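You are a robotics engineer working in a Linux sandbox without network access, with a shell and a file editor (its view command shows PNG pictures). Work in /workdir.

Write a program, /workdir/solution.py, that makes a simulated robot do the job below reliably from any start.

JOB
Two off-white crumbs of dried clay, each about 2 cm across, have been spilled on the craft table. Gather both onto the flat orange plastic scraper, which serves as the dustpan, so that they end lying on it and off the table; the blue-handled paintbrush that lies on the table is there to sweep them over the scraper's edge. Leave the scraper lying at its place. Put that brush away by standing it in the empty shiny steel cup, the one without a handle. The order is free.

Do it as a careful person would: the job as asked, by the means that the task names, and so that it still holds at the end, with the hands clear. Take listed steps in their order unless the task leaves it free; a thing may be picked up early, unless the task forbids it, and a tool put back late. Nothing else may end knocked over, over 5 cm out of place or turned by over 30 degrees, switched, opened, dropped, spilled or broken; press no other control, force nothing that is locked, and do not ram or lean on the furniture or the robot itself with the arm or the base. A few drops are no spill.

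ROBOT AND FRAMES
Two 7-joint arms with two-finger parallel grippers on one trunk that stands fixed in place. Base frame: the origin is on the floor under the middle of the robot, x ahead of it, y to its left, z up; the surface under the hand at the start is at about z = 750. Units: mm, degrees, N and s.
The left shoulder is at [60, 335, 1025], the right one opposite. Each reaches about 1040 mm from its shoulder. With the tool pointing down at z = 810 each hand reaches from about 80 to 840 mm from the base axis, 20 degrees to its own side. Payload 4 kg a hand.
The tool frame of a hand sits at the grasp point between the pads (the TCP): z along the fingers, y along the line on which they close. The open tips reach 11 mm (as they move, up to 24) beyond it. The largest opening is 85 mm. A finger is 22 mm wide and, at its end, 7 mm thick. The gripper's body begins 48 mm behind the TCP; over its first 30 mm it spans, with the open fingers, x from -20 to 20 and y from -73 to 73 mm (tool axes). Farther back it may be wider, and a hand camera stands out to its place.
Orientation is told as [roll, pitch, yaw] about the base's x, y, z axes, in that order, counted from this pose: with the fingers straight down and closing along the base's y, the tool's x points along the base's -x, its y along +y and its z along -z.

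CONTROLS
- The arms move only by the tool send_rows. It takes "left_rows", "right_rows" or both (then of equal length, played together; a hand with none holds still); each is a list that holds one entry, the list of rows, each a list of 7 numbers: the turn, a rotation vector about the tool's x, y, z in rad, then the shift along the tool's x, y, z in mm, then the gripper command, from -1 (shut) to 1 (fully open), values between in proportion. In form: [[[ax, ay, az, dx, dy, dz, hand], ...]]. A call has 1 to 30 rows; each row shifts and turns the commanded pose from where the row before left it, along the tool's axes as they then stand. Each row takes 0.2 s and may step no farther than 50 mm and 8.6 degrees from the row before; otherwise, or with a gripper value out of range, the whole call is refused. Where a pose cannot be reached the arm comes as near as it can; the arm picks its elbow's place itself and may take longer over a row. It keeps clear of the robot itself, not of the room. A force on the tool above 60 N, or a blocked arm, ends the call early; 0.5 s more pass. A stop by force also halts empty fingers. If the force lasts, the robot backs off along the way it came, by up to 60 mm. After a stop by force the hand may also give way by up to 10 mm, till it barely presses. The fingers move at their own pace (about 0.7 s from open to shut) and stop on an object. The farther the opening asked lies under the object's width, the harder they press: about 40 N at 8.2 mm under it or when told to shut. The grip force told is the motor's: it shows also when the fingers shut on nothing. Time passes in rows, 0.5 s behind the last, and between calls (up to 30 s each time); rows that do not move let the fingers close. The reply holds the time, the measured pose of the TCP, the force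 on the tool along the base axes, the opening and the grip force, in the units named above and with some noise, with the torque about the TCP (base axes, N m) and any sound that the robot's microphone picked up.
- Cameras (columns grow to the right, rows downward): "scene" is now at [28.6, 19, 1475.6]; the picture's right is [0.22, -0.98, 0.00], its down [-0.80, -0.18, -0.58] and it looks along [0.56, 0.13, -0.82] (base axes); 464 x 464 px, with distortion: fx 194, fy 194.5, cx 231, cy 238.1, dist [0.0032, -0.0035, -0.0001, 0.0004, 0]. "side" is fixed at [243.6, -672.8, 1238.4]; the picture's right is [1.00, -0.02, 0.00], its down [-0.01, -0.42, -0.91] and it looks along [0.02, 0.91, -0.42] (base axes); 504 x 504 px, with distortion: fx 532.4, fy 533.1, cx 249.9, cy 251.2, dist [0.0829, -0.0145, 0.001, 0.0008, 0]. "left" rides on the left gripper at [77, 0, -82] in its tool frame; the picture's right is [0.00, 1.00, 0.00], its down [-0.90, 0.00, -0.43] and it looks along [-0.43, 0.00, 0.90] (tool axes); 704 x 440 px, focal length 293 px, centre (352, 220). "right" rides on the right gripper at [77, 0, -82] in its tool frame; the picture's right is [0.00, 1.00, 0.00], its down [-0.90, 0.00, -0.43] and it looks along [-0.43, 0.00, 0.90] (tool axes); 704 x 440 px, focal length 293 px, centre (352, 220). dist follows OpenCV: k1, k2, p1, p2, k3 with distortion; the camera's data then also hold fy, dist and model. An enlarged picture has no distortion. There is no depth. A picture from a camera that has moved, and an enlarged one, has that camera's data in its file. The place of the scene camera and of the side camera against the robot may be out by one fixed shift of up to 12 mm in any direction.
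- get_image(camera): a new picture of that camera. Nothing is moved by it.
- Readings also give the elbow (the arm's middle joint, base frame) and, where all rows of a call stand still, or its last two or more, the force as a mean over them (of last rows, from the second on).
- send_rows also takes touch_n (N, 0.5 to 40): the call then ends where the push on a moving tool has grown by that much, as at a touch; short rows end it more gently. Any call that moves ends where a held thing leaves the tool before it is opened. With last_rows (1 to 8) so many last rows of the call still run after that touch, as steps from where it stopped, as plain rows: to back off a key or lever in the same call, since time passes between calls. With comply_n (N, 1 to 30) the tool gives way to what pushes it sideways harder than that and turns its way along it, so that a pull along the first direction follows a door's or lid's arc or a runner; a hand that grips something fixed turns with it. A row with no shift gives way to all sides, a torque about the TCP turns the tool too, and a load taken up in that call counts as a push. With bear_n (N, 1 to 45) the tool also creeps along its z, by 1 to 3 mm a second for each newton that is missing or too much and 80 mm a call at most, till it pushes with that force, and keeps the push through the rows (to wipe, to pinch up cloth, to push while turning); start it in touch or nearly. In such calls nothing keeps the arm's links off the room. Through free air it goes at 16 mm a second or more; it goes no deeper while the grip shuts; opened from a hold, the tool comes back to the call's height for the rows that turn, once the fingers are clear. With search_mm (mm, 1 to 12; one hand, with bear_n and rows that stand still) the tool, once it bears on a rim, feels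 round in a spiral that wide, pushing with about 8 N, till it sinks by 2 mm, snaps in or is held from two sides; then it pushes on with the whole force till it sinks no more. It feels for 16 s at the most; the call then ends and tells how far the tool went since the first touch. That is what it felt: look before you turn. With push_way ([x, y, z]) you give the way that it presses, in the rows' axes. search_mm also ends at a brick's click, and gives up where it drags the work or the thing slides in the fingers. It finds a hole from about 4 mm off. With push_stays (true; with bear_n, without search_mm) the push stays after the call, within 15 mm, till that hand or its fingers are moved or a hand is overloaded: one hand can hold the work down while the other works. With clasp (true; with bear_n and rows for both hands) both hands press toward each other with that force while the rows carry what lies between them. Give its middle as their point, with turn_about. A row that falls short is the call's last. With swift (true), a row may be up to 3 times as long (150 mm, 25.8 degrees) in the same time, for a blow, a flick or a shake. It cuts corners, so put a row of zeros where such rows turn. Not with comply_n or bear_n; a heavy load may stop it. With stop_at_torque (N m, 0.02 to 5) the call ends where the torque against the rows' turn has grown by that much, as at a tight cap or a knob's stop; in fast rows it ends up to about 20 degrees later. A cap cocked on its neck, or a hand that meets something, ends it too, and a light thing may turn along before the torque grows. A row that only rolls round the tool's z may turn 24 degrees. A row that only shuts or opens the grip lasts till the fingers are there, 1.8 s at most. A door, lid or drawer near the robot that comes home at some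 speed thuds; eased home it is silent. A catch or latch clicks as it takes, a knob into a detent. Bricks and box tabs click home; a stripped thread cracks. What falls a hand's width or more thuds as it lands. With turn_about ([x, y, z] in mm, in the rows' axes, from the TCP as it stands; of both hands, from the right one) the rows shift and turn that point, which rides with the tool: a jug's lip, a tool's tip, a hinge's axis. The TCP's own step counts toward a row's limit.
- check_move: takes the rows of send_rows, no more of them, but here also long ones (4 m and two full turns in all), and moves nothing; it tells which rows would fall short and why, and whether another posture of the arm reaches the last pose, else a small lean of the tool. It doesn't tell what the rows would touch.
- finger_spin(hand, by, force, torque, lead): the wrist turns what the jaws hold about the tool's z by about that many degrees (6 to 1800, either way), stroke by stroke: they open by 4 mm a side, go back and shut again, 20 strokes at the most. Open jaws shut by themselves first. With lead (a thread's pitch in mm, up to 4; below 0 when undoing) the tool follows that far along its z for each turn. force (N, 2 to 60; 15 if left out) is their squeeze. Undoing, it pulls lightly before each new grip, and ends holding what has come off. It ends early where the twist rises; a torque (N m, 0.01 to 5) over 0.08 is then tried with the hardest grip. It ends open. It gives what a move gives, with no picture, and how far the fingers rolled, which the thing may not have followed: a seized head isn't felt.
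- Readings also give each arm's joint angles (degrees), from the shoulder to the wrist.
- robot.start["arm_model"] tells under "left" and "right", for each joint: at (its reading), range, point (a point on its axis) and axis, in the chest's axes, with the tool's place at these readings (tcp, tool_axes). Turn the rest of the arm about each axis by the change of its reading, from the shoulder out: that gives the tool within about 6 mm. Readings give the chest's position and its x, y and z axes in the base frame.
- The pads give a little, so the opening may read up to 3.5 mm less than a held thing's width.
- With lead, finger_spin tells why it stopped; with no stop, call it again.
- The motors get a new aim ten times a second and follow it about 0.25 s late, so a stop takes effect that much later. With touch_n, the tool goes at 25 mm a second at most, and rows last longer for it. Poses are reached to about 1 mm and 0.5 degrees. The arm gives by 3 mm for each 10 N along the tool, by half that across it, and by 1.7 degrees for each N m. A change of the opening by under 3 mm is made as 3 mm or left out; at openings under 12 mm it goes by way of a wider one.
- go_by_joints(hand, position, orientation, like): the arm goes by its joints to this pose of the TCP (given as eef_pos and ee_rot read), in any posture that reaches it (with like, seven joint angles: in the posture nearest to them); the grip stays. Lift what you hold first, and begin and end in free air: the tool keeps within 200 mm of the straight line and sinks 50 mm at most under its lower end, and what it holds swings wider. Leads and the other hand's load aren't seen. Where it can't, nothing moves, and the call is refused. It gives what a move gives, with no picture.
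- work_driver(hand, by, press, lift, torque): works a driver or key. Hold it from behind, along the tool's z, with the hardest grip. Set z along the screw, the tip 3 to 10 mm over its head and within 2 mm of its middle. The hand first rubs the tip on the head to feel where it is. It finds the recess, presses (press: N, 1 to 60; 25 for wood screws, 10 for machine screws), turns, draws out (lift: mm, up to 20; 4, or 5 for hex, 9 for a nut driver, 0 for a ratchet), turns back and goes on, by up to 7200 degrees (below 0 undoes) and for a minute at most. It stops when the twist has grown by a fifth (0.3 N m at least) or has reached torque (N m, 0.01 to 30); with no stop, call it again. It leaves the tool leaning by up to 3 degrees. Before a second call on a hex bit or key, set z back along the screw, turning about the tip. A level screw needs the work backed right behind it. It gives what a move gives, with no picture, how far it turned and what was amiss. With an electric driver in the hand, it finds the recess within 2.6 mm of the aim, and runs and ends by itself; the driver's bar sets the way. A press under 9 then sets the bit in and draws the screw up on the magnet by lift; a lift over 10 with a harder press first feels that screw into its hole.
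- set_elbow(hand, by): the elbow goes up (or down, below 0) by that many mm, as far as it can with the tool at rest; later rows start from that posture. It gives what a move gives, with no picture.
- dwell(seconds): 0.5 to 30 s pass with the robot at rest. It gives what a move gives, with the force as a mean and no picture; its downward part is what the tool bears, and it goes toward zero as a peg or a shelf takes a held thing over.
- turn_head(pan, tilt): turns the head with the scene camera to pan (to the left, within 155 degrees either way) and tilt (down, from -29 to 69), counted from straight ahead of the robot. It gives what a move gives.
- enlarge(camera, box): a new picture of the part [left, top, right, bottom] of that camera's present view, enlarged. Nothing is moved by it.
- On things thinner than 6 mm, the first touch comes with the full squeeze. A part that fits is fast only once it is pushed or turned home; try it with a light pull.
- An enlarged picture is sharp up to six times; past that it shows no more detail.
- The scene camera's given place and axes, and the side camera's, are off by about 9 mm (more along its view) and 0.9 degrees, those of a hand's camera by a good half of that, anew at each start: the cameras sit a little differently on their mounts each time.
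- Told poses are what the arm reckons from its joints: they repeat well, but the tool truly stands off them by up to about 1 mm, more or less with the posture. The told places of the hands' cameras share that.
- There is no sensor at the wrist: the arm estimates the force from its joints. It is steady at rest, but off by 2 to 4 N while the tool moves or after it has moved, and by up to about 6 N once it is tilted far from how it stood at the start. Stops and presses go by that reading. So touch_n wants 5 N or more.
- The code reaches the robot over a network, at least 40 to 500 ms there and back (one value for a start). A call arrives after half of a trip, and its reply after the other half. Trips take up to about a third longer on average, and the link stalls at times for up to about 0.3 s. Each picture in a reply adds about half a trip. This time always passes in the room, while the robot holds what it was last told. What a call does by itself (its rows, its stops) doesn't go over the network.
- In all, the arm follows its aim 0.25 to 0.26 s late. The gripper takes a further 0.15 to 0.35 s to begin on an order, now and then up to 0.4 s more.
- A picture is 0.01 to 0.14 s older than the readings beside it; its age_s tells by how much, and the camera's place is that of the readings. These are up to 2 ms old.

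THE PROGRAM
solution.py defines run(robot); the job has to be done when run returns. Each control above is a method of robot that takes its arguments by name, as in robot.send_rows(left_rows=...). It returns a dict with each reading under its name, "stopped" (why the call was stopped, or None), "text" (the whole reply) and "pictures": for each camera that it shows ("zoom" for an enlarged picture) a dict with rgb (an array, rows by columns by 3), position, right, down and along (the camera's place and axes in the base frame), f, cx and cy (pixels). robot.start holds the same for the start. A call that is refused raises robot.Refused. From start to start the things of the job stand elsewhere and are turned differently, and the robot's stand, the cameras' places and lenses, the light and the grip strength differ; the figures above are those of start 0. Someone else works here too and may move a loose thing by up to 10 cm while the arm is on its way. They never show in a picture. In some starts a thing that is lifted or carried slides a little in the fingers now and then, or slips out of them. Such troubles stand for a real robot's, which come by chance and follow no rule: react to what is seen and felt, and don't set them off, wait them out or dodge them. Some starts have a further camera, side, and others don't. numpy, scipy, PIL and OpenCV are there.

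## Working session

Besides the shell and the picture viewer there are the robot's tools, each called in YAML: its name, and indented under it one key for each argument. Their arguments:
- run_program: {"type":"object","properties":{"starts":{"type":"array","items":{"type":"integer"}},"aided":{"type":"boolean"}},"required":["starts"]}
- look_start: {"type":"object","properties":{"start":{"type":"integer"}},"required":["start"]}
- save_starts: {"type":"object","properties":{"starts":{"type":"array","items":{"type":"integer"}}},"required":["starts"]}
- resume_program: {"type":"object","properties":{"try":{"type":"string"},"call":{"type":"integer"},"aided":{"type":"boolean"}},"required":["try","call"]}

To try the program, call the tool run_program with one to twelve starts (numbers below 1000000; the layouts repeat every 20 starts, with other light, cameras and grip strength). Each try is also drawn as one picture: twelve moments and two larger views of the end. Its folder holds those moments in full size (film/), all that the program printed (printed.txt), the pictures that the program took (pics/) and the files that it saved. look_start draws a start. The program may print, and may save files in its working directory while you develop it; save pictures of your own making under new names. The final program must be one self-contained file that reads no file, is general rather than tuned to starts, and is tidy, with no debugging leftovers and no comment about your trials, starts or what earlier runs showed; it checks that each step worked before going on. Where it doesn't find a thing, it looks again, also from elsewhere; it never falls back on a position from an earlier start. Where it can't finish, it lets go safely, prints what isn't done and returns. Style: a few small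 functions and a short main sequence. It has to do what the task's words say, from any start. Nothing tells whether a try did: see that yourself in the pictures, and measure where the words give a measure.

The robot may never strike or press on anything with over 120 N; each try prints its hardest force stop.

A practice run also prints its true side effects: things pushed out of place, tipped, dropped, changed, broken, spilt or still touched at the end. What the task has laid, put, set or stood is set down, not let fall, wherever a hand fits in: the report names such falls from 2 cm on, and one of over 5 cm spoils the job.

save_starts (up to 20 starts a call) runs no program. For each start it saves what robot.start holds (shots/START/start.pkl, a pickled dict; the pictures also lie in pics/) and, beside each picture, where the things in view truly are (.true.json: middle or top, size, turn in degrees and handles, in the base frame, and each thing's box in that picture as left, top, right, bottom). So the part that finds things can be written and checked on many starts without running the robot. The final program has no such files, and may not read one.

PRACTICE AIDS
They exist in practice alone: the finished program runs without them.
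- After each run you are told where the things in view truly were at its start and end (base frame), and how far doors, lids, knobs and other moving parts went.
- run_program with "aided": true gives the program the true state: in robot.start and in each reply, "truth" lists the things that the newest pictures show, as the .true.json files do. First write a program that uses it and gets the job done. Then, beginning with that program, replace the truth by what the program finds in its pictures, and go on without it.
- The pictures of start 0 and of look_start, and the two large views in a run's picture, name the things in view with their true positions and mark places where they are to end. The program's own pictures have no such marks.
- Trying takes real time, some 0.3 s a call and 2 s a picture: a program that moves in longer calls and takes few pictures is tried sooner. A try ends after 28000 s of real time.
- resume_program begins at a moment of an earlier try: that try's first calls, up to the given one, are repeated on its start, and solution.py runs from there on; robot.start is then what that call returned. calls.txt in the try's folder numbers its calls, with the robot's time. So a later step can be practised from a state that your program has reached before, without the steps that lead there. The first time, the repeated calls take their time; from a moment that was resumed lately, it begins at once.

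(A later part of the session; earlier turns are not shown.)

```bash
cd /workdir; for f in runs/020*/log.txt; do echo "== $f"; cut -c1-170 $f; done
```

```text
== runs/020_start1/log.txt
 25 #22 survey  (182,-54) (276,0) | T (278,3) (184,-51) S318,-196,87
 46 #36 pick_up r G63/0  m39.5
 56 #44 sweep r 376,-63>372,-180 s1 r0  (69,-50) (277,1) m39.5 | T (278,3) (70,-50) S318,-196,87
 64 #52 sweep r 368,-178>361,-272 s1 r0  (-26,-45) (277,1) m39.5 | T (278,3) (-25,-45) S318,-196,87
 72 #60 sweep r 358,-272>317,-266 s-1 r0  (-21,-5) (277,19) m39.5 | T (278,3) (-23,-2) S318,-196,87
 82 #64 sweep_over_edge c116 r 316,-267>310,-228 s1 r-35  (-58,-3) (274,0) m39.5 | T (278,3) (-23,-2) S318,-196,87
 95 #68 sweep r 315,-300>316,-264 s1 r30  (-25,-2) (274,0) m39.5 | T (278,3) (-23,-2) S318,-196,87
108 #72 sweep_over_edge c119 r 315,-267>310,-225 s1 r-35  (-58,-3) (275,-0) m39.5 | T (278,3) (-23,-2) S318,-196,87
121 #76 sweep r 314,-300>316,-265 s1 r30  (-24,-2) (275,-0) m39.5 | T (278,3) (-23,-2) S318,-196,87
134 #80 sweep_over_edge c114 r 315,-267>309,-225 s1 r-35  (-56,-4) (275,1) m39.5 | T (278,3) (-23,-2) S318,-196,87
146 #84 sweep r 315,-299>316,-264 s1 r30  (-24,-2) (275,1) m39.5 | T (278,3) (-23,-2) S318,-196,87
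159 #88 sweep_over_edge c115 r 315,-267>309,-225 s1 r-35  (-56,-3) (274,1) m39.5 | T (278,3) (-23,-2) S318,-196,87
172 #92 sweep r 315,-298>316,-264 s1 r30  (-25,-2) (274,1) m39.5 | T (278,3) (-23,-2) S318,-196,87
185 #96 sweep_over_edge c120 r 315,-267>310,-225 s1 r-35  (-57,-4) (274,1) m39.5 | T (278,3) (-23,-2) S318,-196,87
198 #100 sweep r 315,-299>316,-264 s1 r30  (-24,-3) (274,1) m39.5 | T (278,3) (-23,-2) S318,-196,87
211 #104 sweep_over_edge c111 r 315,-266>309,-225 s1 r-35  (-57,-4) (275,1) m39.5 | T (278,3) (-23,-2) S318,-196,87
224 #108 sweep r 315,-299>316,-264 s1 r30  (-24,-2) (275,1) m39.5 | T (278,3) (-23,-2) S318,-196,87
237 #112 sweep_over_edge c114 r 315,-267>309,-225 s1 r-35  (-57,-4) (274,1) m39.5 | T (278,3) (-23,-2) S318,-196,87
250 #116 sweep r 315,-299>316,-264 s1 r30  (-24,-2) (274,1) m39.5 | T (278,3) (-23,-2) S318,-196,87
263 #120 sweep_over_edge c119 r 315,-266>310,-225 s1 r-35  (-57,-2) (275,0) m39.5 | T (278,3) (-23,-2) S318,-196,87
276 #124 sweep r 314,-299>316,-264 s1 r30  (-25,-2) (275,0) m39.5 | T (278,3) (-23,-2) S318,-196,87
289 #128 sweep_over_edge c119 r 315,-267>310,-225 s1 r-35  (-58,-3) (274,1) m39.5 | T (278,3) (-23,-2) S318,-196,87
302 #132 sweep r 314,-300>316,-264 s1 r30  (-25,-2) (274,1) m39.5 | T (278,3) (-23,-2) S318,-196,87
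315 #136 sweep_over_edge c121 r 315,-267>310,-225 s1 r-35  (-57,-2) (275,1) m39.5 | T (278,3) (-23,-2) S318,-196,87
327 #140 sweep r 313,-300>316,-264 s1 r30  (-65,-23) (275,1) m39.5 | T (278,3) (-23,-2) S318,-196,87
340 #144 sweep r 334,-309>316,-264 s1 r-30  (-23,-3) (274,1) m39.5 | T (278,3) (-23,-2) S318,-196,87
342 #147 sweep_over_edge c107 r 316,-265>308,-225 s1 r-35  (-56,-5) (275,1) m39.5 | T (278,3) (-23,-2) S318,-196,87
355 #151 sweep r 316,-298>316,-264 s1 r30  (-58,-28) (275,1) m39.5 | T (278,3) (-23,-2) S318,-196,87
367 #155 sweep r 339,-302>316,-264 s1 r-30  (-23,-3) (275,1) m39.5 | T (278,3) (-23,-2) S318,-196,87
370 #158 sweep_over_edge c106 r 315,-265>308,-225 s1 r-35  (-55,-4) (275,1) m39.5 | T (278,3) (-23,-2) S318,-196,87
372 #161 sweep_over_edge c138 r 315,-297>310,-225 s1 r-35  (-23,-3) (274,0) m39.5 | T (278,3) (-23,-2) S318,-196,87
374 #164 sweep_over_edge c108 r 316,-265>309,-225 s1 r-35  (-55,-5) (275,1) m39.5 | T (278,3) (-23,-2) S318,-196,87
376 #167 sweep_over_edge c132 r 316,-297>310,-225 s1 r-35  (-23,-3) (274,-0) m39.5 | T (278,3) (-23,-2) S318,-196,87
379 #170 sweep_over_edge c109 r 316,-264>309,-224 s1 r-35  (-54,-4) (275,1) m39.5 | T (278,3) (-23,-2) S318,-196,87
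381 #173 sweep_over_edge c136 r 316,-296>310,-225 s1 r-35  (-23,-3) (274,-0) m39.5 | T (278,3) (-23,-2) S318,-196,87
383 #176 sweep_over_edge c111 r 316,-265>309,-224 s1 r-35  (-54,-4) (275,-0) m39.5 | T (278,3) (-23,-2) S318,-196,87
385 #179 sweep_over_edge c133 r 316,-297>310,-225 s1 r-35  (-23,-3) (274,-0) m39.5 | T (278,3) (-23,-2) S318,-196,87
387 #182 sweep_over_edge c108 r 316,-265>309,-225 s1 r-35  (-54,-5) (275,1) m39.5 | T (278,3) (-23,-2) S318,-196,87
389 #185 sweep_over_edge c131 r 316,-296>310,-225 s1 r-35  (-23,-3) (274,-0) m39.5 | T (278,3) (-23,-2) S318,-196,87
392 #188 sweep_over_edge c110 r 316,-265>309,-224 s1 r-35  (-54,-4) (275,1) m39.5 | T (278,3) (-23,-2) S318,-196,87
394 #191 sweep_over_edge c136 r 316,-297>310,-225 s1 r-35  (-23,-3) (274,-0) m39.5 | T (278,3) (-23,-2) S318,-196,87
396 #194 sweep_over_edge c108 r 316,-265>309,-225 s1 r-35  (-54,-4) (275,1) m39.5 | T (278,3) (-23,-2) S318,-196,87
398 #197 sweep_over_edge c135 r 316,-297>310,-225 s1 r-35  (-23,-3) (274,-0) m39.5 | T (278,3) (-23,-2) S318,-196,87
400 #200 sweep_over_edge c110 r 316,-265>309,-224 s1 r-35  (-54,-4) (275,1) m39.5 | T (278,3) (-23,-2) S318,-196,87
402 #203 sweep_over_edge c136 r 316,-297>310,-225 s1 r-35  (-23,-3) (274,-0) m39.5 | T (278,3) (-23,-2) S318,-196,87
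404 #206 sweep_over_edge c111 r 316,-265>309,-224 s1 r-35  (-54,-4) (275,-0) m39.5 | T (278,3) (-23,-2) S318,-196,87
407 #209 sweep_over_edge c137 r 315,-297>310,-225 s1 r-35  (-23,-2) (275,0) m39.5 | T (278,3) (-23,-2) S318,-196,87
409 #212 sweep_over_edge c111 r 316,-265>309,-225 s1 r-35  (-55,-4) (275,-0) m39.5 | T (278,3) (-23,-2) S318,-196,87
411 #215 sweep_over_edge c135 r 316,-297>310,-225 s1 r-35  (-23,-3) (274,1) m39.5 | T (278,3) (-23,-2) S318,-196,87
413 #218 sweep_over_edge c108 r 316,-265>309,-224 s1 r-35  (-54,-5) (275,1) m39.5 | T (278,3) (-23,-2) S318,-196,87
415 #221 sweep_over_edge c134 r 316,-296>310,-225 s1 r-35  (-23,-3) (274,-0) m39.5 | T (278,3) (-23,-2) S318,-196,87
417 #224 sweep_over_edge c110 r 316,-265>309,-225 s1 r-35  (-55,-4) (275,1) m39.5 | T (278,3) (-23,-2) S318,-196,87
430 #228 sweep r 316,-297>316,-264 s1 r30  (-24,-2) (275,1) m39.5 | T (278,3) (-23,-2) S318,-196,87
443 #232 sweep_over_edge c118 r 315,-267>309,-225 s1 r-35  (-56,-3) (275,1) m39.5 | T (278,3) (-23,-2) S318,-196,87
456 #236 sweep r 315,-298>316,-264 s1 r30  (-24,-2) (275,1) m39.5 | T (278,3) (-23,-2) S318,-196,87
469 #240 sweep_over_edge c118 r 315,-267>309,-225 s1 r-35  (-57,-3) (275,-0) m39.5 | T (278,3) (-23,-2) S318,-196,87
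482 #244 sweep r 314,-299>316,-264 s1 r30  (-24,-2) (275,-0) m39.5 | T (278,3) (-23,-2) S318,-196,87
495 #248 sweep_over_edge c118 r 315,-266>309,-225 s1 r-35  (-57,-2) (275,0) m39.5 | T (278,3) (-23,-2) S318,-196,87
508 #252 sweep r 314,-299>316,-264 s1 r30  (-25,-2) (275,0) m39.5 | T (278,3) (-23,-2) S318,-196,87
521 #256 sweep_over_edge c116 r 315,-267>310,-225 s1 r-35  (-57,-3) (275,1) m39.5 | T (278,3) (-23,-2) S318,-196,87
533 #260 sweep r 315,-300>316,-264 s1 r30  (-25,-2) (275,1) m39.5 | T (278,3) (-23,-2) S318,-196,87
546 #264 sweep_over_edge c116 r 315,-267>309,-225 s1 r-35  (-57,-3) (275,1) m39.5 | T (278,3) (-23,-2) S318,-196,87
559 #268 sweep r 315,-300>316,-264 s1 r30  (-25,-2) (275,1) m39.5 | T (278,3) (-23,-2) S318,-196,87
572 #272 sweep_over_edge c116 r 315,-267>309,-225 s1 r-35  (-58,-3) (275,-0) m39.5 | T (278,3) (-23,-2) S318,-196,87
585 #276 sweep r 314,-300>316,-264 s1 r30  (-24,-2) (275,-0) m39.5 | T (278,3) (-23,-2) S318,-196,87
598 #280 sweep_over_edge c117 r 315,-267>309,-225 s1 r-35  (-57,-2) (275,1) m39.5 | T (278,3) (-23,-2) S318,-196,87
610 #284 sweep r 314,-299>316,-264 s1 r30  (-25,-2) (275,1) m39.5 | T (278,3) (-23,-2) S318,-196,87
623 #288 sweep_over_edge c118 r 315,-267>309,-225 s1 r-35  (-58,-2) (275,0) m39.5 | T (278,3) (-23,-2) S318,-196,87
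636 #292 sweep r 314,-300>316,-264 s1 r30  (-64,-23) (275,0) m39.5 | T (278,3) (-23,-2) S318,-196,87
649 #296 sweep r 335,-308>316,-264 s1 r-30  (-23,-3) (275,1) m39.5 | T (278,3) (-23,-2) S318,-196,87
651 #299 sweep_over_edge c105 r 316,-265>308,-225 s1 r-35  (-55,-5) (274,1) m39.5 | T (278,3) (-23,-2) S318,-196,87
664 #303 sweep r 316,-297>316,-264 s1 r30  (-57,-28) (274,1) m39.5 | T (278,3) (-23,-2) S318,-196,87
676 #307 sweep r 339,-300>316,-264 s1 r-30  (-22,-3) (275,1) m39.5 | T (278,3) (-23,-2) S318,-196,87
679 #310 sweep_over_edge c105 r 315,-265>308,-225 s1 r-35  (-55,-4) (275,2) m39.5 | T (278,3) (-23,-2) S318,-196,87
681 #313 sweep_over_edge c135 r 316,-297>310,-225 s1 r-35  (-23,-2) (274,0) m39.5 | T (278,3) (-23,-2) S318,-196,87
683 #316 sweep_over_edge c113 r 316,-265>309,-225 s1 r-35  (-54,-4) (275,1) m39.5 | T (278,3) (-23,-2) S318,-196,87
685 #319 sweep_over_edge c140 r 315,-297>310,-225 s1 r-35  (-23,-3) (274,1) m39.5 | T (278,3) (-23,-2) S318,-196,87
687 #322 sweep_over_edge c107 r 316,-265>308,-224 s1 r-35  (-54,-4) (275,2) m39.5 | T (278,3) (-23,-2) S318,-196,87
689 #325 sweep_over_edge c135 r 316,-296>310,-225 s1 r-35  (-23,-3) (274,1) m39.5 | T (278,3) (-23,-2) S318,-196,87
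691 #328 sweep_over_edge c108 r 316,-265>309,-224 s1 r-35  (-55,-5) (275,1) m39.5 | T (278,3) (-23,-2) S318,-196,87
704 #332 sweep r 316,-297>316,-264 s1 r30  (-57,-28) (275,1) m39.5 | T (278,3) (-23,-2) S318,-196,87
724 #341 lay_down r  
728 #343 end; elbow off 251
== runs/020_start12/log.txt
 33 #22 survey  (-515,-111) (-224,-187) | T (-516,-112) (-224,-186) S324,-356,-122
 59 #36 pick_up r G87/0  
 70 #43 lay_down r  
 89 #57 pick_up r G63/0  m38.0
102 #65 sweep r 309,-24>350,-108 s1 r0  (-515,-111) (-179,-105) m38.0 | T (-516,-112) (-180,-108) S324,-356,-122
112 #73 sweep r 353,-106>350,-180 s1 r0  (-515,-111) (-115,-69) m38.0 | T (-516,-112) (-117,-71) S324,-356,-122
123 #81 sweep r 350,-179>361,-296 s1 r0  (-516,-113) (-20,-3) m38.0 | T (-516,-112) (-21,-4) S324,-356,-122
136 #88 lay_down l  
162 #104 pick_up l G63/0  m37.5
198 #122 sweep_over_edge c74 l 356,-297>345,-333 s1 r-18  (-516,-113) (-14,3) m37.5 | T (-516,-112) (-13,2) S324,-356,-122
200 #125 sweep_over_edge c74 l 358,-304>342,-331 s1 r-18  (-517,-110) (-12,2) | T (-516,-112) (-13,2) S324,-356,-122
213 #132 lay_down l  
231 #146 pick_up l G63/0  m40.2
259 #164 sweep_over_edge c74 l 356,-306>342,-331 s1 r-18  (-518,-103) (-7,-26) m40.2 | T (-516,-112) (-16,8) S324,-356,-122
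264 #167 sweep l 329,-295>362,-297 s1 r0  (-516,-107) (-16,8) m40.2 | T (-516,-112) (-16,8) S324,-356,-122
295 #185 sweep_over_edge c83 l 364,-304>340,-329 s1 r-18  (-516,-113) (-12,8) m40.2 | T (-516,-112) (-16,8) S324,-356,-122
297 #188 sweep_over_edge c88 l 361,-309>339,-329 s1 r-35  (-517,-110) (-29,-4) m40.2 | T (-516,-112) (-16,8) S324,-356,-122
301 #191 sweep_over_edge c74 l 359,-289>344,-333 s1 r-18  (-517,-110) (-17,9) m40.2 | T (-516,-112) (-16,8) S324,-356,-122
329 #209 sweep_over_edge c87 l 365,-305>339,-330 s1 r-18  (-517,-110) (-13,8) m40.2 | T (-516,-112) (-12,7) S324,-356,-122
331 #212 sweep_over_edge c88 l 361,-309>339,-330 s1 r-35  (-517,-110) (-53,-4) m40.2 | T (-516,-112) (-12,7) S324,-356,-122
334 #215 sweep_over_edge c74 l 372,-268>343,-332 s1 r-18  (-518,-110) (-16,8) m40.2 | T (-516,-112) (-12,7) S324,-356,-122
338 #218 sweep_over_edge c87 l 363,-306>339,-330 s1 r-18  (-517,-110) (-12,8) | T (-516,-112) (-12,7) S324,-356,-122
350 #225 lay_down l  
368 #239 pick_up l G63/0  m40.0
396 #257 sweep_over_edge c87 l 360,-309>339,-330 s1 r-18  (-518,-106) (-13,-14) | T (-517,-113) (-17,5) S324,-357,-122
408 #264 lay_down l  
426 #278 pick_up l G63/0  m40.5
433 #281 sweep l 342,-297>361,-298 s1 r0  (-518,-99) (-17,6) m40.5 | T (-517,-113) (-17,5) S324,-357,-122
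462 #299 sweep_over_edge c74 l 364,-303>342,-330 s1 r-18  (-518,-104) (-14,-19) m40.5 | T (-517,-113) (-20,9) S324,-357,-122
467 #302 sweep l 339,-293>362,-298 s1 r0  (-519,-96) (-20,10) m40.5 | T (-517,-113) (-20,9) S324,-357,-122
499 #320 sweep_over_edge c84 l 368,-303>341,-330 s1 r-18  (-517,-109) (-13,10) m40.5 | T (-517,-113) (-11,9) S324,-357,-122
501 #323 sweep_over_edge c87 l 363,-310>342,-331 s1 r-35  (-518,-108) (-54,-2) m40.5 | T (-517,-113) (-11,9) S324,-357,-122
505 #326 sweep_over_edge c74 l 374,-269>342,-333 s1 r-18  (-518,-109) (-14,9) m40.5 | T (-517,-113) (-11,9) S324,-357,-122
508 #329 sweep_over_edge c87 l 363,-309>340,-331 s1 r-35  (-518,-109) (-55,-3) m40.5 | T (-517,-113) (-11,9) S324,-357,-122
508 #330    CHK left hand : row 4, 5, 6, 7, 8, 9, 10, 11, 12 (row 4: joint 4 at its end ; short by 7.0 mm and 15.0 degrees; another posture of the a
508 #331    CHK left hand : row 3, 4, 5, 6, 7, 8, 9, 10, 11, 12, 13, 14, 15 (row 3: joint 4 at its end ; short by 4.0 mm and 7.0 degrees; another po
508 #332    CHK left hand : row 3, 4, 5, 6, 7, 8, 9, 10, 11, 12, 13, 14, 15 (row 3: joint 4 at its end ; short by 5.0 mm and 13.0 degrees; another p
508 #333    CHK left hand : row 2, 3, 4, 5, 6, 7, 8, 9, 10, 11, 12, 13, 14, 15, 16 (row 2: joint 4 at its end ; short by 3.0 mm and 7.0 degrees; ano
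508 #333 sweep l 374,-267>362,-299 s-1 r0 !! the left arm cannot get to a pose
513 #336 sweep l 374,-267>362,-299 s1 r-30  (-519,-109) (-15,9) m40.5 | T (-517,-113) (-11,9) S324,-357,-122
517 #339 sweep_over_edge c87 l 363,-309>339,-332 s1 r-35  (-518,-109) (-55,-3) m40.5 | T (-517,-113) (-11,9) S324,-357,-122
520 #342 sweep_over_edge c74 l 374,-268>342,-333 s1 r-18  (-518,-109) (-14,9) m40.5 | T (-517,-113) (-11,9) S324,-357,-122
524 #345 sweep_over_edge c87 l 363,-309>340,-331 s1 r-35  (-519,-108) (-56,-3) m40.5 | T (-517,-113) (-11,9) S324,-357,-122
527 #348 sweep l 374,-267>361,-299 s1 r-30  (-519,-109) (-15,9) m40.5 | T (-517,-113) (-11,9) S324,-357,-122
530 #351 sweep_over_edge c88 l 363,-309>339,-332 s1 r-35  (-519,-108) (-54,-3) m40.5 | T (-517,-113) (-11,9) S324,-357,-122
534 #354 sweep_over_edge c74 l 373,-269>342,-333 s1 r-18  (-519,-109) (-14,9) m40.5 | T (-517,-113) (-11,9) S324,-357,-122
537 #357 sweep_over_edge c88 l 363,-309>340,-332 s1 r-35  (-519,-109) (-55,-3) m40.5 | T (-517,-113) (-11,9) S324,-357,-122
541 #360 sweep l 374,-268>361,-299 s1 r-30  (-519,-109) (-15,9) m40.5 | T (-517,-113) (-11,9) S324,-357,-122
544 #363 sweep_over_edge c87 l 363,-309>340,-332 s1 r-35  (-518,-109) (-41,-25) m40.5 | T (-517,-113) (-11,9) S324,-357,-122
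544 #364    CHK left hand : row 5, 6, 7 (row 5: joint 4 at its end ; short by 4.0 mm and 13.0 degrees; another posture of the arm reaches the last p
544 #365    CHK left hand : row 4, 5, 6, 7, 8, 9, 10, 11, 12 (row 4: joint 4 at its end ; short by 3.0 mm and 13.0 degrees; another posture of the a
544 #366    CHK left hand : row 3, 4, 5, 6, 7, 8, 9, 10, 11, 12, 13 (row 3: joint 4 at its end ; short by 2.0 mm and 8.0 degrees; another posture of
544 #367    CHK left hand : row 2, 3, 4, 5, 6, 7, 8, 9, 10, 11, 12, 13, 14 (row 2: joint 4 at its end ; short by 1.0 mm and 6.0 degrees; another pos
544 #367 sweep l 348,-268>362,-299 s-1 r0 !! the left arm cannot get to a pose
551 #370 sweep l 348,-268>362,-299 s1 r0  (-518,-110) (-13,8) m40.5 | T (-517,-113) (-11,9) S324,-357,-122
556 #373 sweep_over_edge c87 l 362,-309>340,-331 s1 r-35  (-519,-108) (-55,-4) | T (-517,-113) (-11,9) S324,-357,-122
569 #380 lay_down l  
588 #394 pick_up l G63/0  m40.2
591 #397 sweep_over_edge c74 l 373,-268>342,-333 s1 r-18  (-518,-109) (-14,9) m40.2 | T (-517,-113) (-11,9) S324,-357,-122
595 #400 sweep_over_edge c87 l 363,-309>340,-332 s1 r-35  (-518,-108) (-54,-3) m40.2 | T (-517,-113) (-11,9) S324,-357,-122
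598 #403 sweep_over_edge c74 l 373,-268>342,-333 s1 r-18  (-519,-109) (-14,9) m40.2 | T (-517,-113) (-11,9) S324,-357,-122
602 #406 sweep_over_edge c87 l 363,-309>340,-332 s1 r-35  (-518,-108) (-55,-4) m40.2 | T (-517,-113) (-11,9) S324,-357,-122
605 #409 sweep l 373,-267>362,-299 s1 r-30  (-519,-110) (-15,9) m40.2 | T (-517,-113) (-11,9) S324,-357,-122
608 #412 sweep_over_edge c87 l 363,-309>340,-332 s1 r-35  (-518,-108) (-55,-3) m40.2 | T (-517,-113) (-11,9) S324,-357,-122
611 #415 sweep_over_edge c74 l 374,-268>342,-333 s1 r-18  (-518,-109) (-14,9) m40.2 | T (-517,-113) (-11,9) S324,-357,-122
615 #418 sweep_over_edge c87 l 363,-309>340,-331 s1 r-35  (-518,-109) (-56,-3) m40.2 | T (-517,-113) (-11,9) S324,-357,-122
618 #421 sweep l 374,-267>362,-299 s1 r-30  (-520,-109) (-16,9) m40.2 | T (-517,-113) (-11,9) S324,-357,-122
621 #424 sweep_over_edge c88 l 363,-309>339,-332 s1 r-35  (-518,-109) (-54,-3) m40.2 | T (-517,-113) (-11,9) S324,-357,-122
625 #427 sweep_over_edge c74 l 373,-268>342,-333 s1 r-18  (-518,-109) (-14,9) m40.2 | T (-517,-113) (-11,9) S324,-357,-122
628 #430 sweep_over_edge c87 l 363,-309>340,-331 s1 r-35  (-518,-109) (-55,-3) m40.2 | T (-517,-113) (-11,9) S324,-357,-122
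632 #433 sweep_over_edge c74 l 374,-268>342,-333 s1 r-18  (-518,-109) (-14,9) m40.2 | T (-517,-113) (-11,9) S324,-357,-122
635 #436 sweep_over_edge c87 l 363,-309>340,-331 s1 r-35  (-518,-109) (-55,-4) m40.2 | T (-517,-113) (-11,9) S324,-357,-122
638 #439 sweep_over_edge c74 l 373,-267>343,-333 s1 r-18  (-518,-109) (-14,9) m40.2 | T (-517,-113) (-11,9) S324,-357,-122
642 #442 sweep_over_edge c88 l 362,-309>339,-331 s1 r-35  (-518,-108) (-55,-3) m40.2 | T (-517,-113) (-11,9) S324,-357,-122
645 #445 sweep l 373,-267>361,-299 s1 r-30  (-519,-109) (-15,9) m40.2 | T (-517,-113) (-11,9) S324,-357,-122
648 #448 sweep_over_edge c87 l 363,-309>339,-332 s1 r-35  (-519,-108) (-55,-3) m40.2 | T (-517,-113) (-11,9) S324,-357,-122
652 #451 sweep_over_edge c74 l 373,-268>342,-333 s1 r-18  (-518,-109) (-14,9) m40.2 | T (-517,-113) (-11,9) S324,-357,-122
655 #454 sweep_over_edge c87 l 363,-309>340,-331 s1 r-35  (-519,-108) (-55,-4) m40.2 | T (-517,-113) (-11,9) S324,-357,-122
658 #457 sweep_over_edge c74 l 373,-268>342,-333 s1 r-18  (-518,-109) (-14,9) m40.2 | T (-517,-113) (-11,9) S324,-357,-122
662 #460 sweep_over_edge c87 l 363,-309>340,-331 s1 r-35  (-518,-109) (-56,-3) m40.2 | T (-517,-113) (-11,9) S324,-357,-122
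665 #463 sweep l 375,-267>362,-299 s1 r-30  (-519,-109) (-15,9) m40.2 | T (-517,-113) (-11,9) S324,-357,-122
668 #466 sweep_over_edge c87 l 363,-309>340,-332 s1 r-35  (-518,-109) (-56,-3) m40.2 | T (-517,-113) (-11,9) S324,-357,-122
672 #469 sweep l 374,-267>362,-299 s1 r-30  (-519,-109) (-15,9) m40.2 | T (-517,-113) (-11,9) S324,-357,-122
675 #472 sweep_over_edge c88 l 363,-309>339,-332 s1 r-35  (-518,-109) (-54,-4) m40.2 | T (-517,-113) (-11,9) S324,-357,-122
678 #475 sweep_over_edge c74 l 373,-268>343,-333 s1 r-18  (-518,-109) (-14,9) m40.2 | T (-517,-113) (-11,9) S324,-357,-122
682 #478 sweep_over_edge c87 l 363,-309>340,-332 s1 r-35  (-518,-109) (-55,-4) m40.2 | T (-517,-113) (-11,9) S324,-357,-122
685 #481 sweep l 373,-267>362,-299 s1 r-30  (-519,-109) (-16,9) m40.2 | T (-517,-113) (-11,9) S324,-357,-122
688 #484 sweep_over_edge c87 l 363,-309>339,-332 s1 r-35  (-518,-109) (-55,-3) m40.2 | T (-517,-113) (-11,9) S324,-357,-122
691 #487 sweep l 374,-268>362,-299 s1 r-30  (-518,-109) (-15,9) m40.2 | T (-517,-113) (-11,9) S324,-357,-122
695 #490 sweep_over_edge c87 l 363,-308>340,-331 s1 r-35  (-519,-108) (-55,-4) m40.2 | T (-517,-113) (-11,9) S324,-357,-122
698 #493 sweep l 373,-267>361,-299 s1 r-30  (-519,-109) (-15,9) m40.2 | T (-517,-113) (-11,9) S324,-357,-122
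701 #496 sweep_over_edge c87 l 363,-309>339,-332 s1 r-35  (-519,-108) (-54,-3) m40.2 | T (-517,-113) (-11,9) S324,-357,-122
705 #499 sweep_over_edge c74 l 373,-268>342,-333 s1 r-18  (-518,-109) (-14,9) m40.2 | T (-517,-113) (-11,9) S324,-357,-122
708 #502 sweep_over_edge c87 l 363,-309>340,-331 s1 r-35  (-518,-109) (-55,-4) m40.2 | T (-517,-113) (-11,9) S324,-357,-122
711 #505 sweep l 373,-267>362,-299 s1 r-30  (-520,-109) (-15,9) m40.2 | T (-517,-113) (-11,9) S324,-357,-122
727 #513 lay_down l  
733 #515 end; elbow off 258
== runs/020_start15/log.txt
 30 #22 survey  (-341,-18) (-113,-132) | T (-339,-16) (-112,-132) S507,-402,-70
 45 #29    CHK left hand : row 18 (row 18: joint 1, 7 at its end ; short by 6.0 mm and 3.0 degrees; another posture of the arm reaches the last pos
 45 #30    CHK left hand : row 9, 10, 11 (row 9: joint 1 at its end ; short by 7.0 mm and 3.0 degrees; another posture of the arm reaches the last 
 45 #31    CHK left hand : row 8, 9, 10, 11, 12 (row 8: joint 1 at its end ; short by 12.0 mm and 7.0 degrees; another posture of the arm reaches t
 45 #31 pick_up l G63/0 !! the left arm cannot get to a pose
 74 #50 pick_up r G87/0  
 88 #60 lay_down r  
109 #77 pick_up r G63/0  m41.8
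121 #85 sweep r 331,-296>446,-324 s1 r30  (-340,-16) (-41,-32) m41.8 | T (-339,-16) (-40,-34) S507,-402,-70
130 #93 sweep r 446,-330>485,-336 s1 r0  (-340,-15) (-22,3) m41.8 | T (-339,-16) (-21,2) S507,-402,-70
141 #100 lay_down l  
164 #116 pick_up l G63/0  m39.2
169 #119 sweep_over_edge c95 l 486,-336>499,-372 s1 r-35 !! a crumb is not where it was
193 #140 survey  (-342,-19) (-23,2) m39.2 | T (-339,-16) (-21,2) S507,-402,-70
208 #145 sweep_over_edge c95 l 488,-335>503,-372 s1 r-35 !! a crumb is not where it was
231 #166 survey  (-342,-18) (-23,2) m39.2 | T (-339,-16) (-21,2) S507,-402,-70
246 #171 sweep_over_edge c95 l 488,-335>503,-372 s1 r-35 !! a crumb is not where it was
270 #192 survey  (-342,-18) (-23,2) m39.2 | T (-339,-16) (-21,2) S507,-402,-70
284 #197 sweep_over_edge c95 l 488,-335>503,-372 s1 r-35 !! a crumb is not where it was
308 #218 survey  (-341,-18) (-23,2) | T (-339,-16) (-21,2) S507,-402,-70
329 #227 lay_down l  
345 #241 pick_up l G63/0  m39.5
345 #242    CHK left hand : row 11, 12, 13, 14, 15, 16, 17, 18, 19 (row 11: joint 1 at its end ; short by 20.0 mm and 1.0 degrees; another posture o
345 #243    CHK left hand : row 6, 7, 8, 9, 10, 11 (row 6: joint 1 at its end ; short by 17.0 mm and 1.0 degrees; another posture of the arm reaches
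345 #244    CHK left hand : row 6, 7, 8, 9, 10, 11, 12 (row 6: joint 1 at its end ; short by 21.0 mm and 1.0 degrees; another posture of the arm rea
345 #244 sweep_over_edge c95 l 488,-335>503,-372 s1 r-35 !! the left arm cannot get to a pose
370 #265 survey  (-342,-18) (-23,2) m39.5 | T (-339,-16) (-21,2) S507,-402,-70
396 #285 survey  (-341,-18) (-23,2) m39.5 | T (-339,-16) (-21,2) S507,-402,-70
413 #292 lay_down l  
416 #294 end; elbow off 480
== runs/020_start6/log.txt
 25 #22 survey  (-64,214) (-64,306) | T (-64,216) (-63,310) S278,-201,-18
 48 #39 pick_up l G115/0  
 60 #49 lay_down l  
 67 #62 pick_up l G63/0 !! the brush is not where it was
 87 #83 survey  (-64,214) (-63,306) | T (-64,216) (-63,310) S278,-201,-18
102 #95 pick_up l G63/0 !! the brush is not where it was
121 #116 survey  (-66,213) (-66,306) | T (-64,216) (-63,310) S278,-201,-18
137 #128 pick_up l G63/0 !! the brush is not where it was
157 #149 survey  (-66,213) (-66,306) | T (-64,216) (-63,310) S278,-201,-18
171 #158 pick_up l G63/0 !! the brush is not where it was
191 #179 survey  (-65,213) (-65,306) | T (-64,216) (-63,310) S278,-201,-18
209 #197 pick_up l G63/0 !! the brush is not where it was
228 #218 survey  (-65,214) (-65,306) | T (-64,216) (-63,310) S278,-201,-18
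242 #227 pick_up l G63/0 !! the brush is not where it was
261 #248 survey  (-65,306) (-65,213) | T (-64,216) (-63,310) S278,-201,-18
276 #260 pick_up l G63/0 !! the brush is not where it was
283 #263 end; elbow off 476
```

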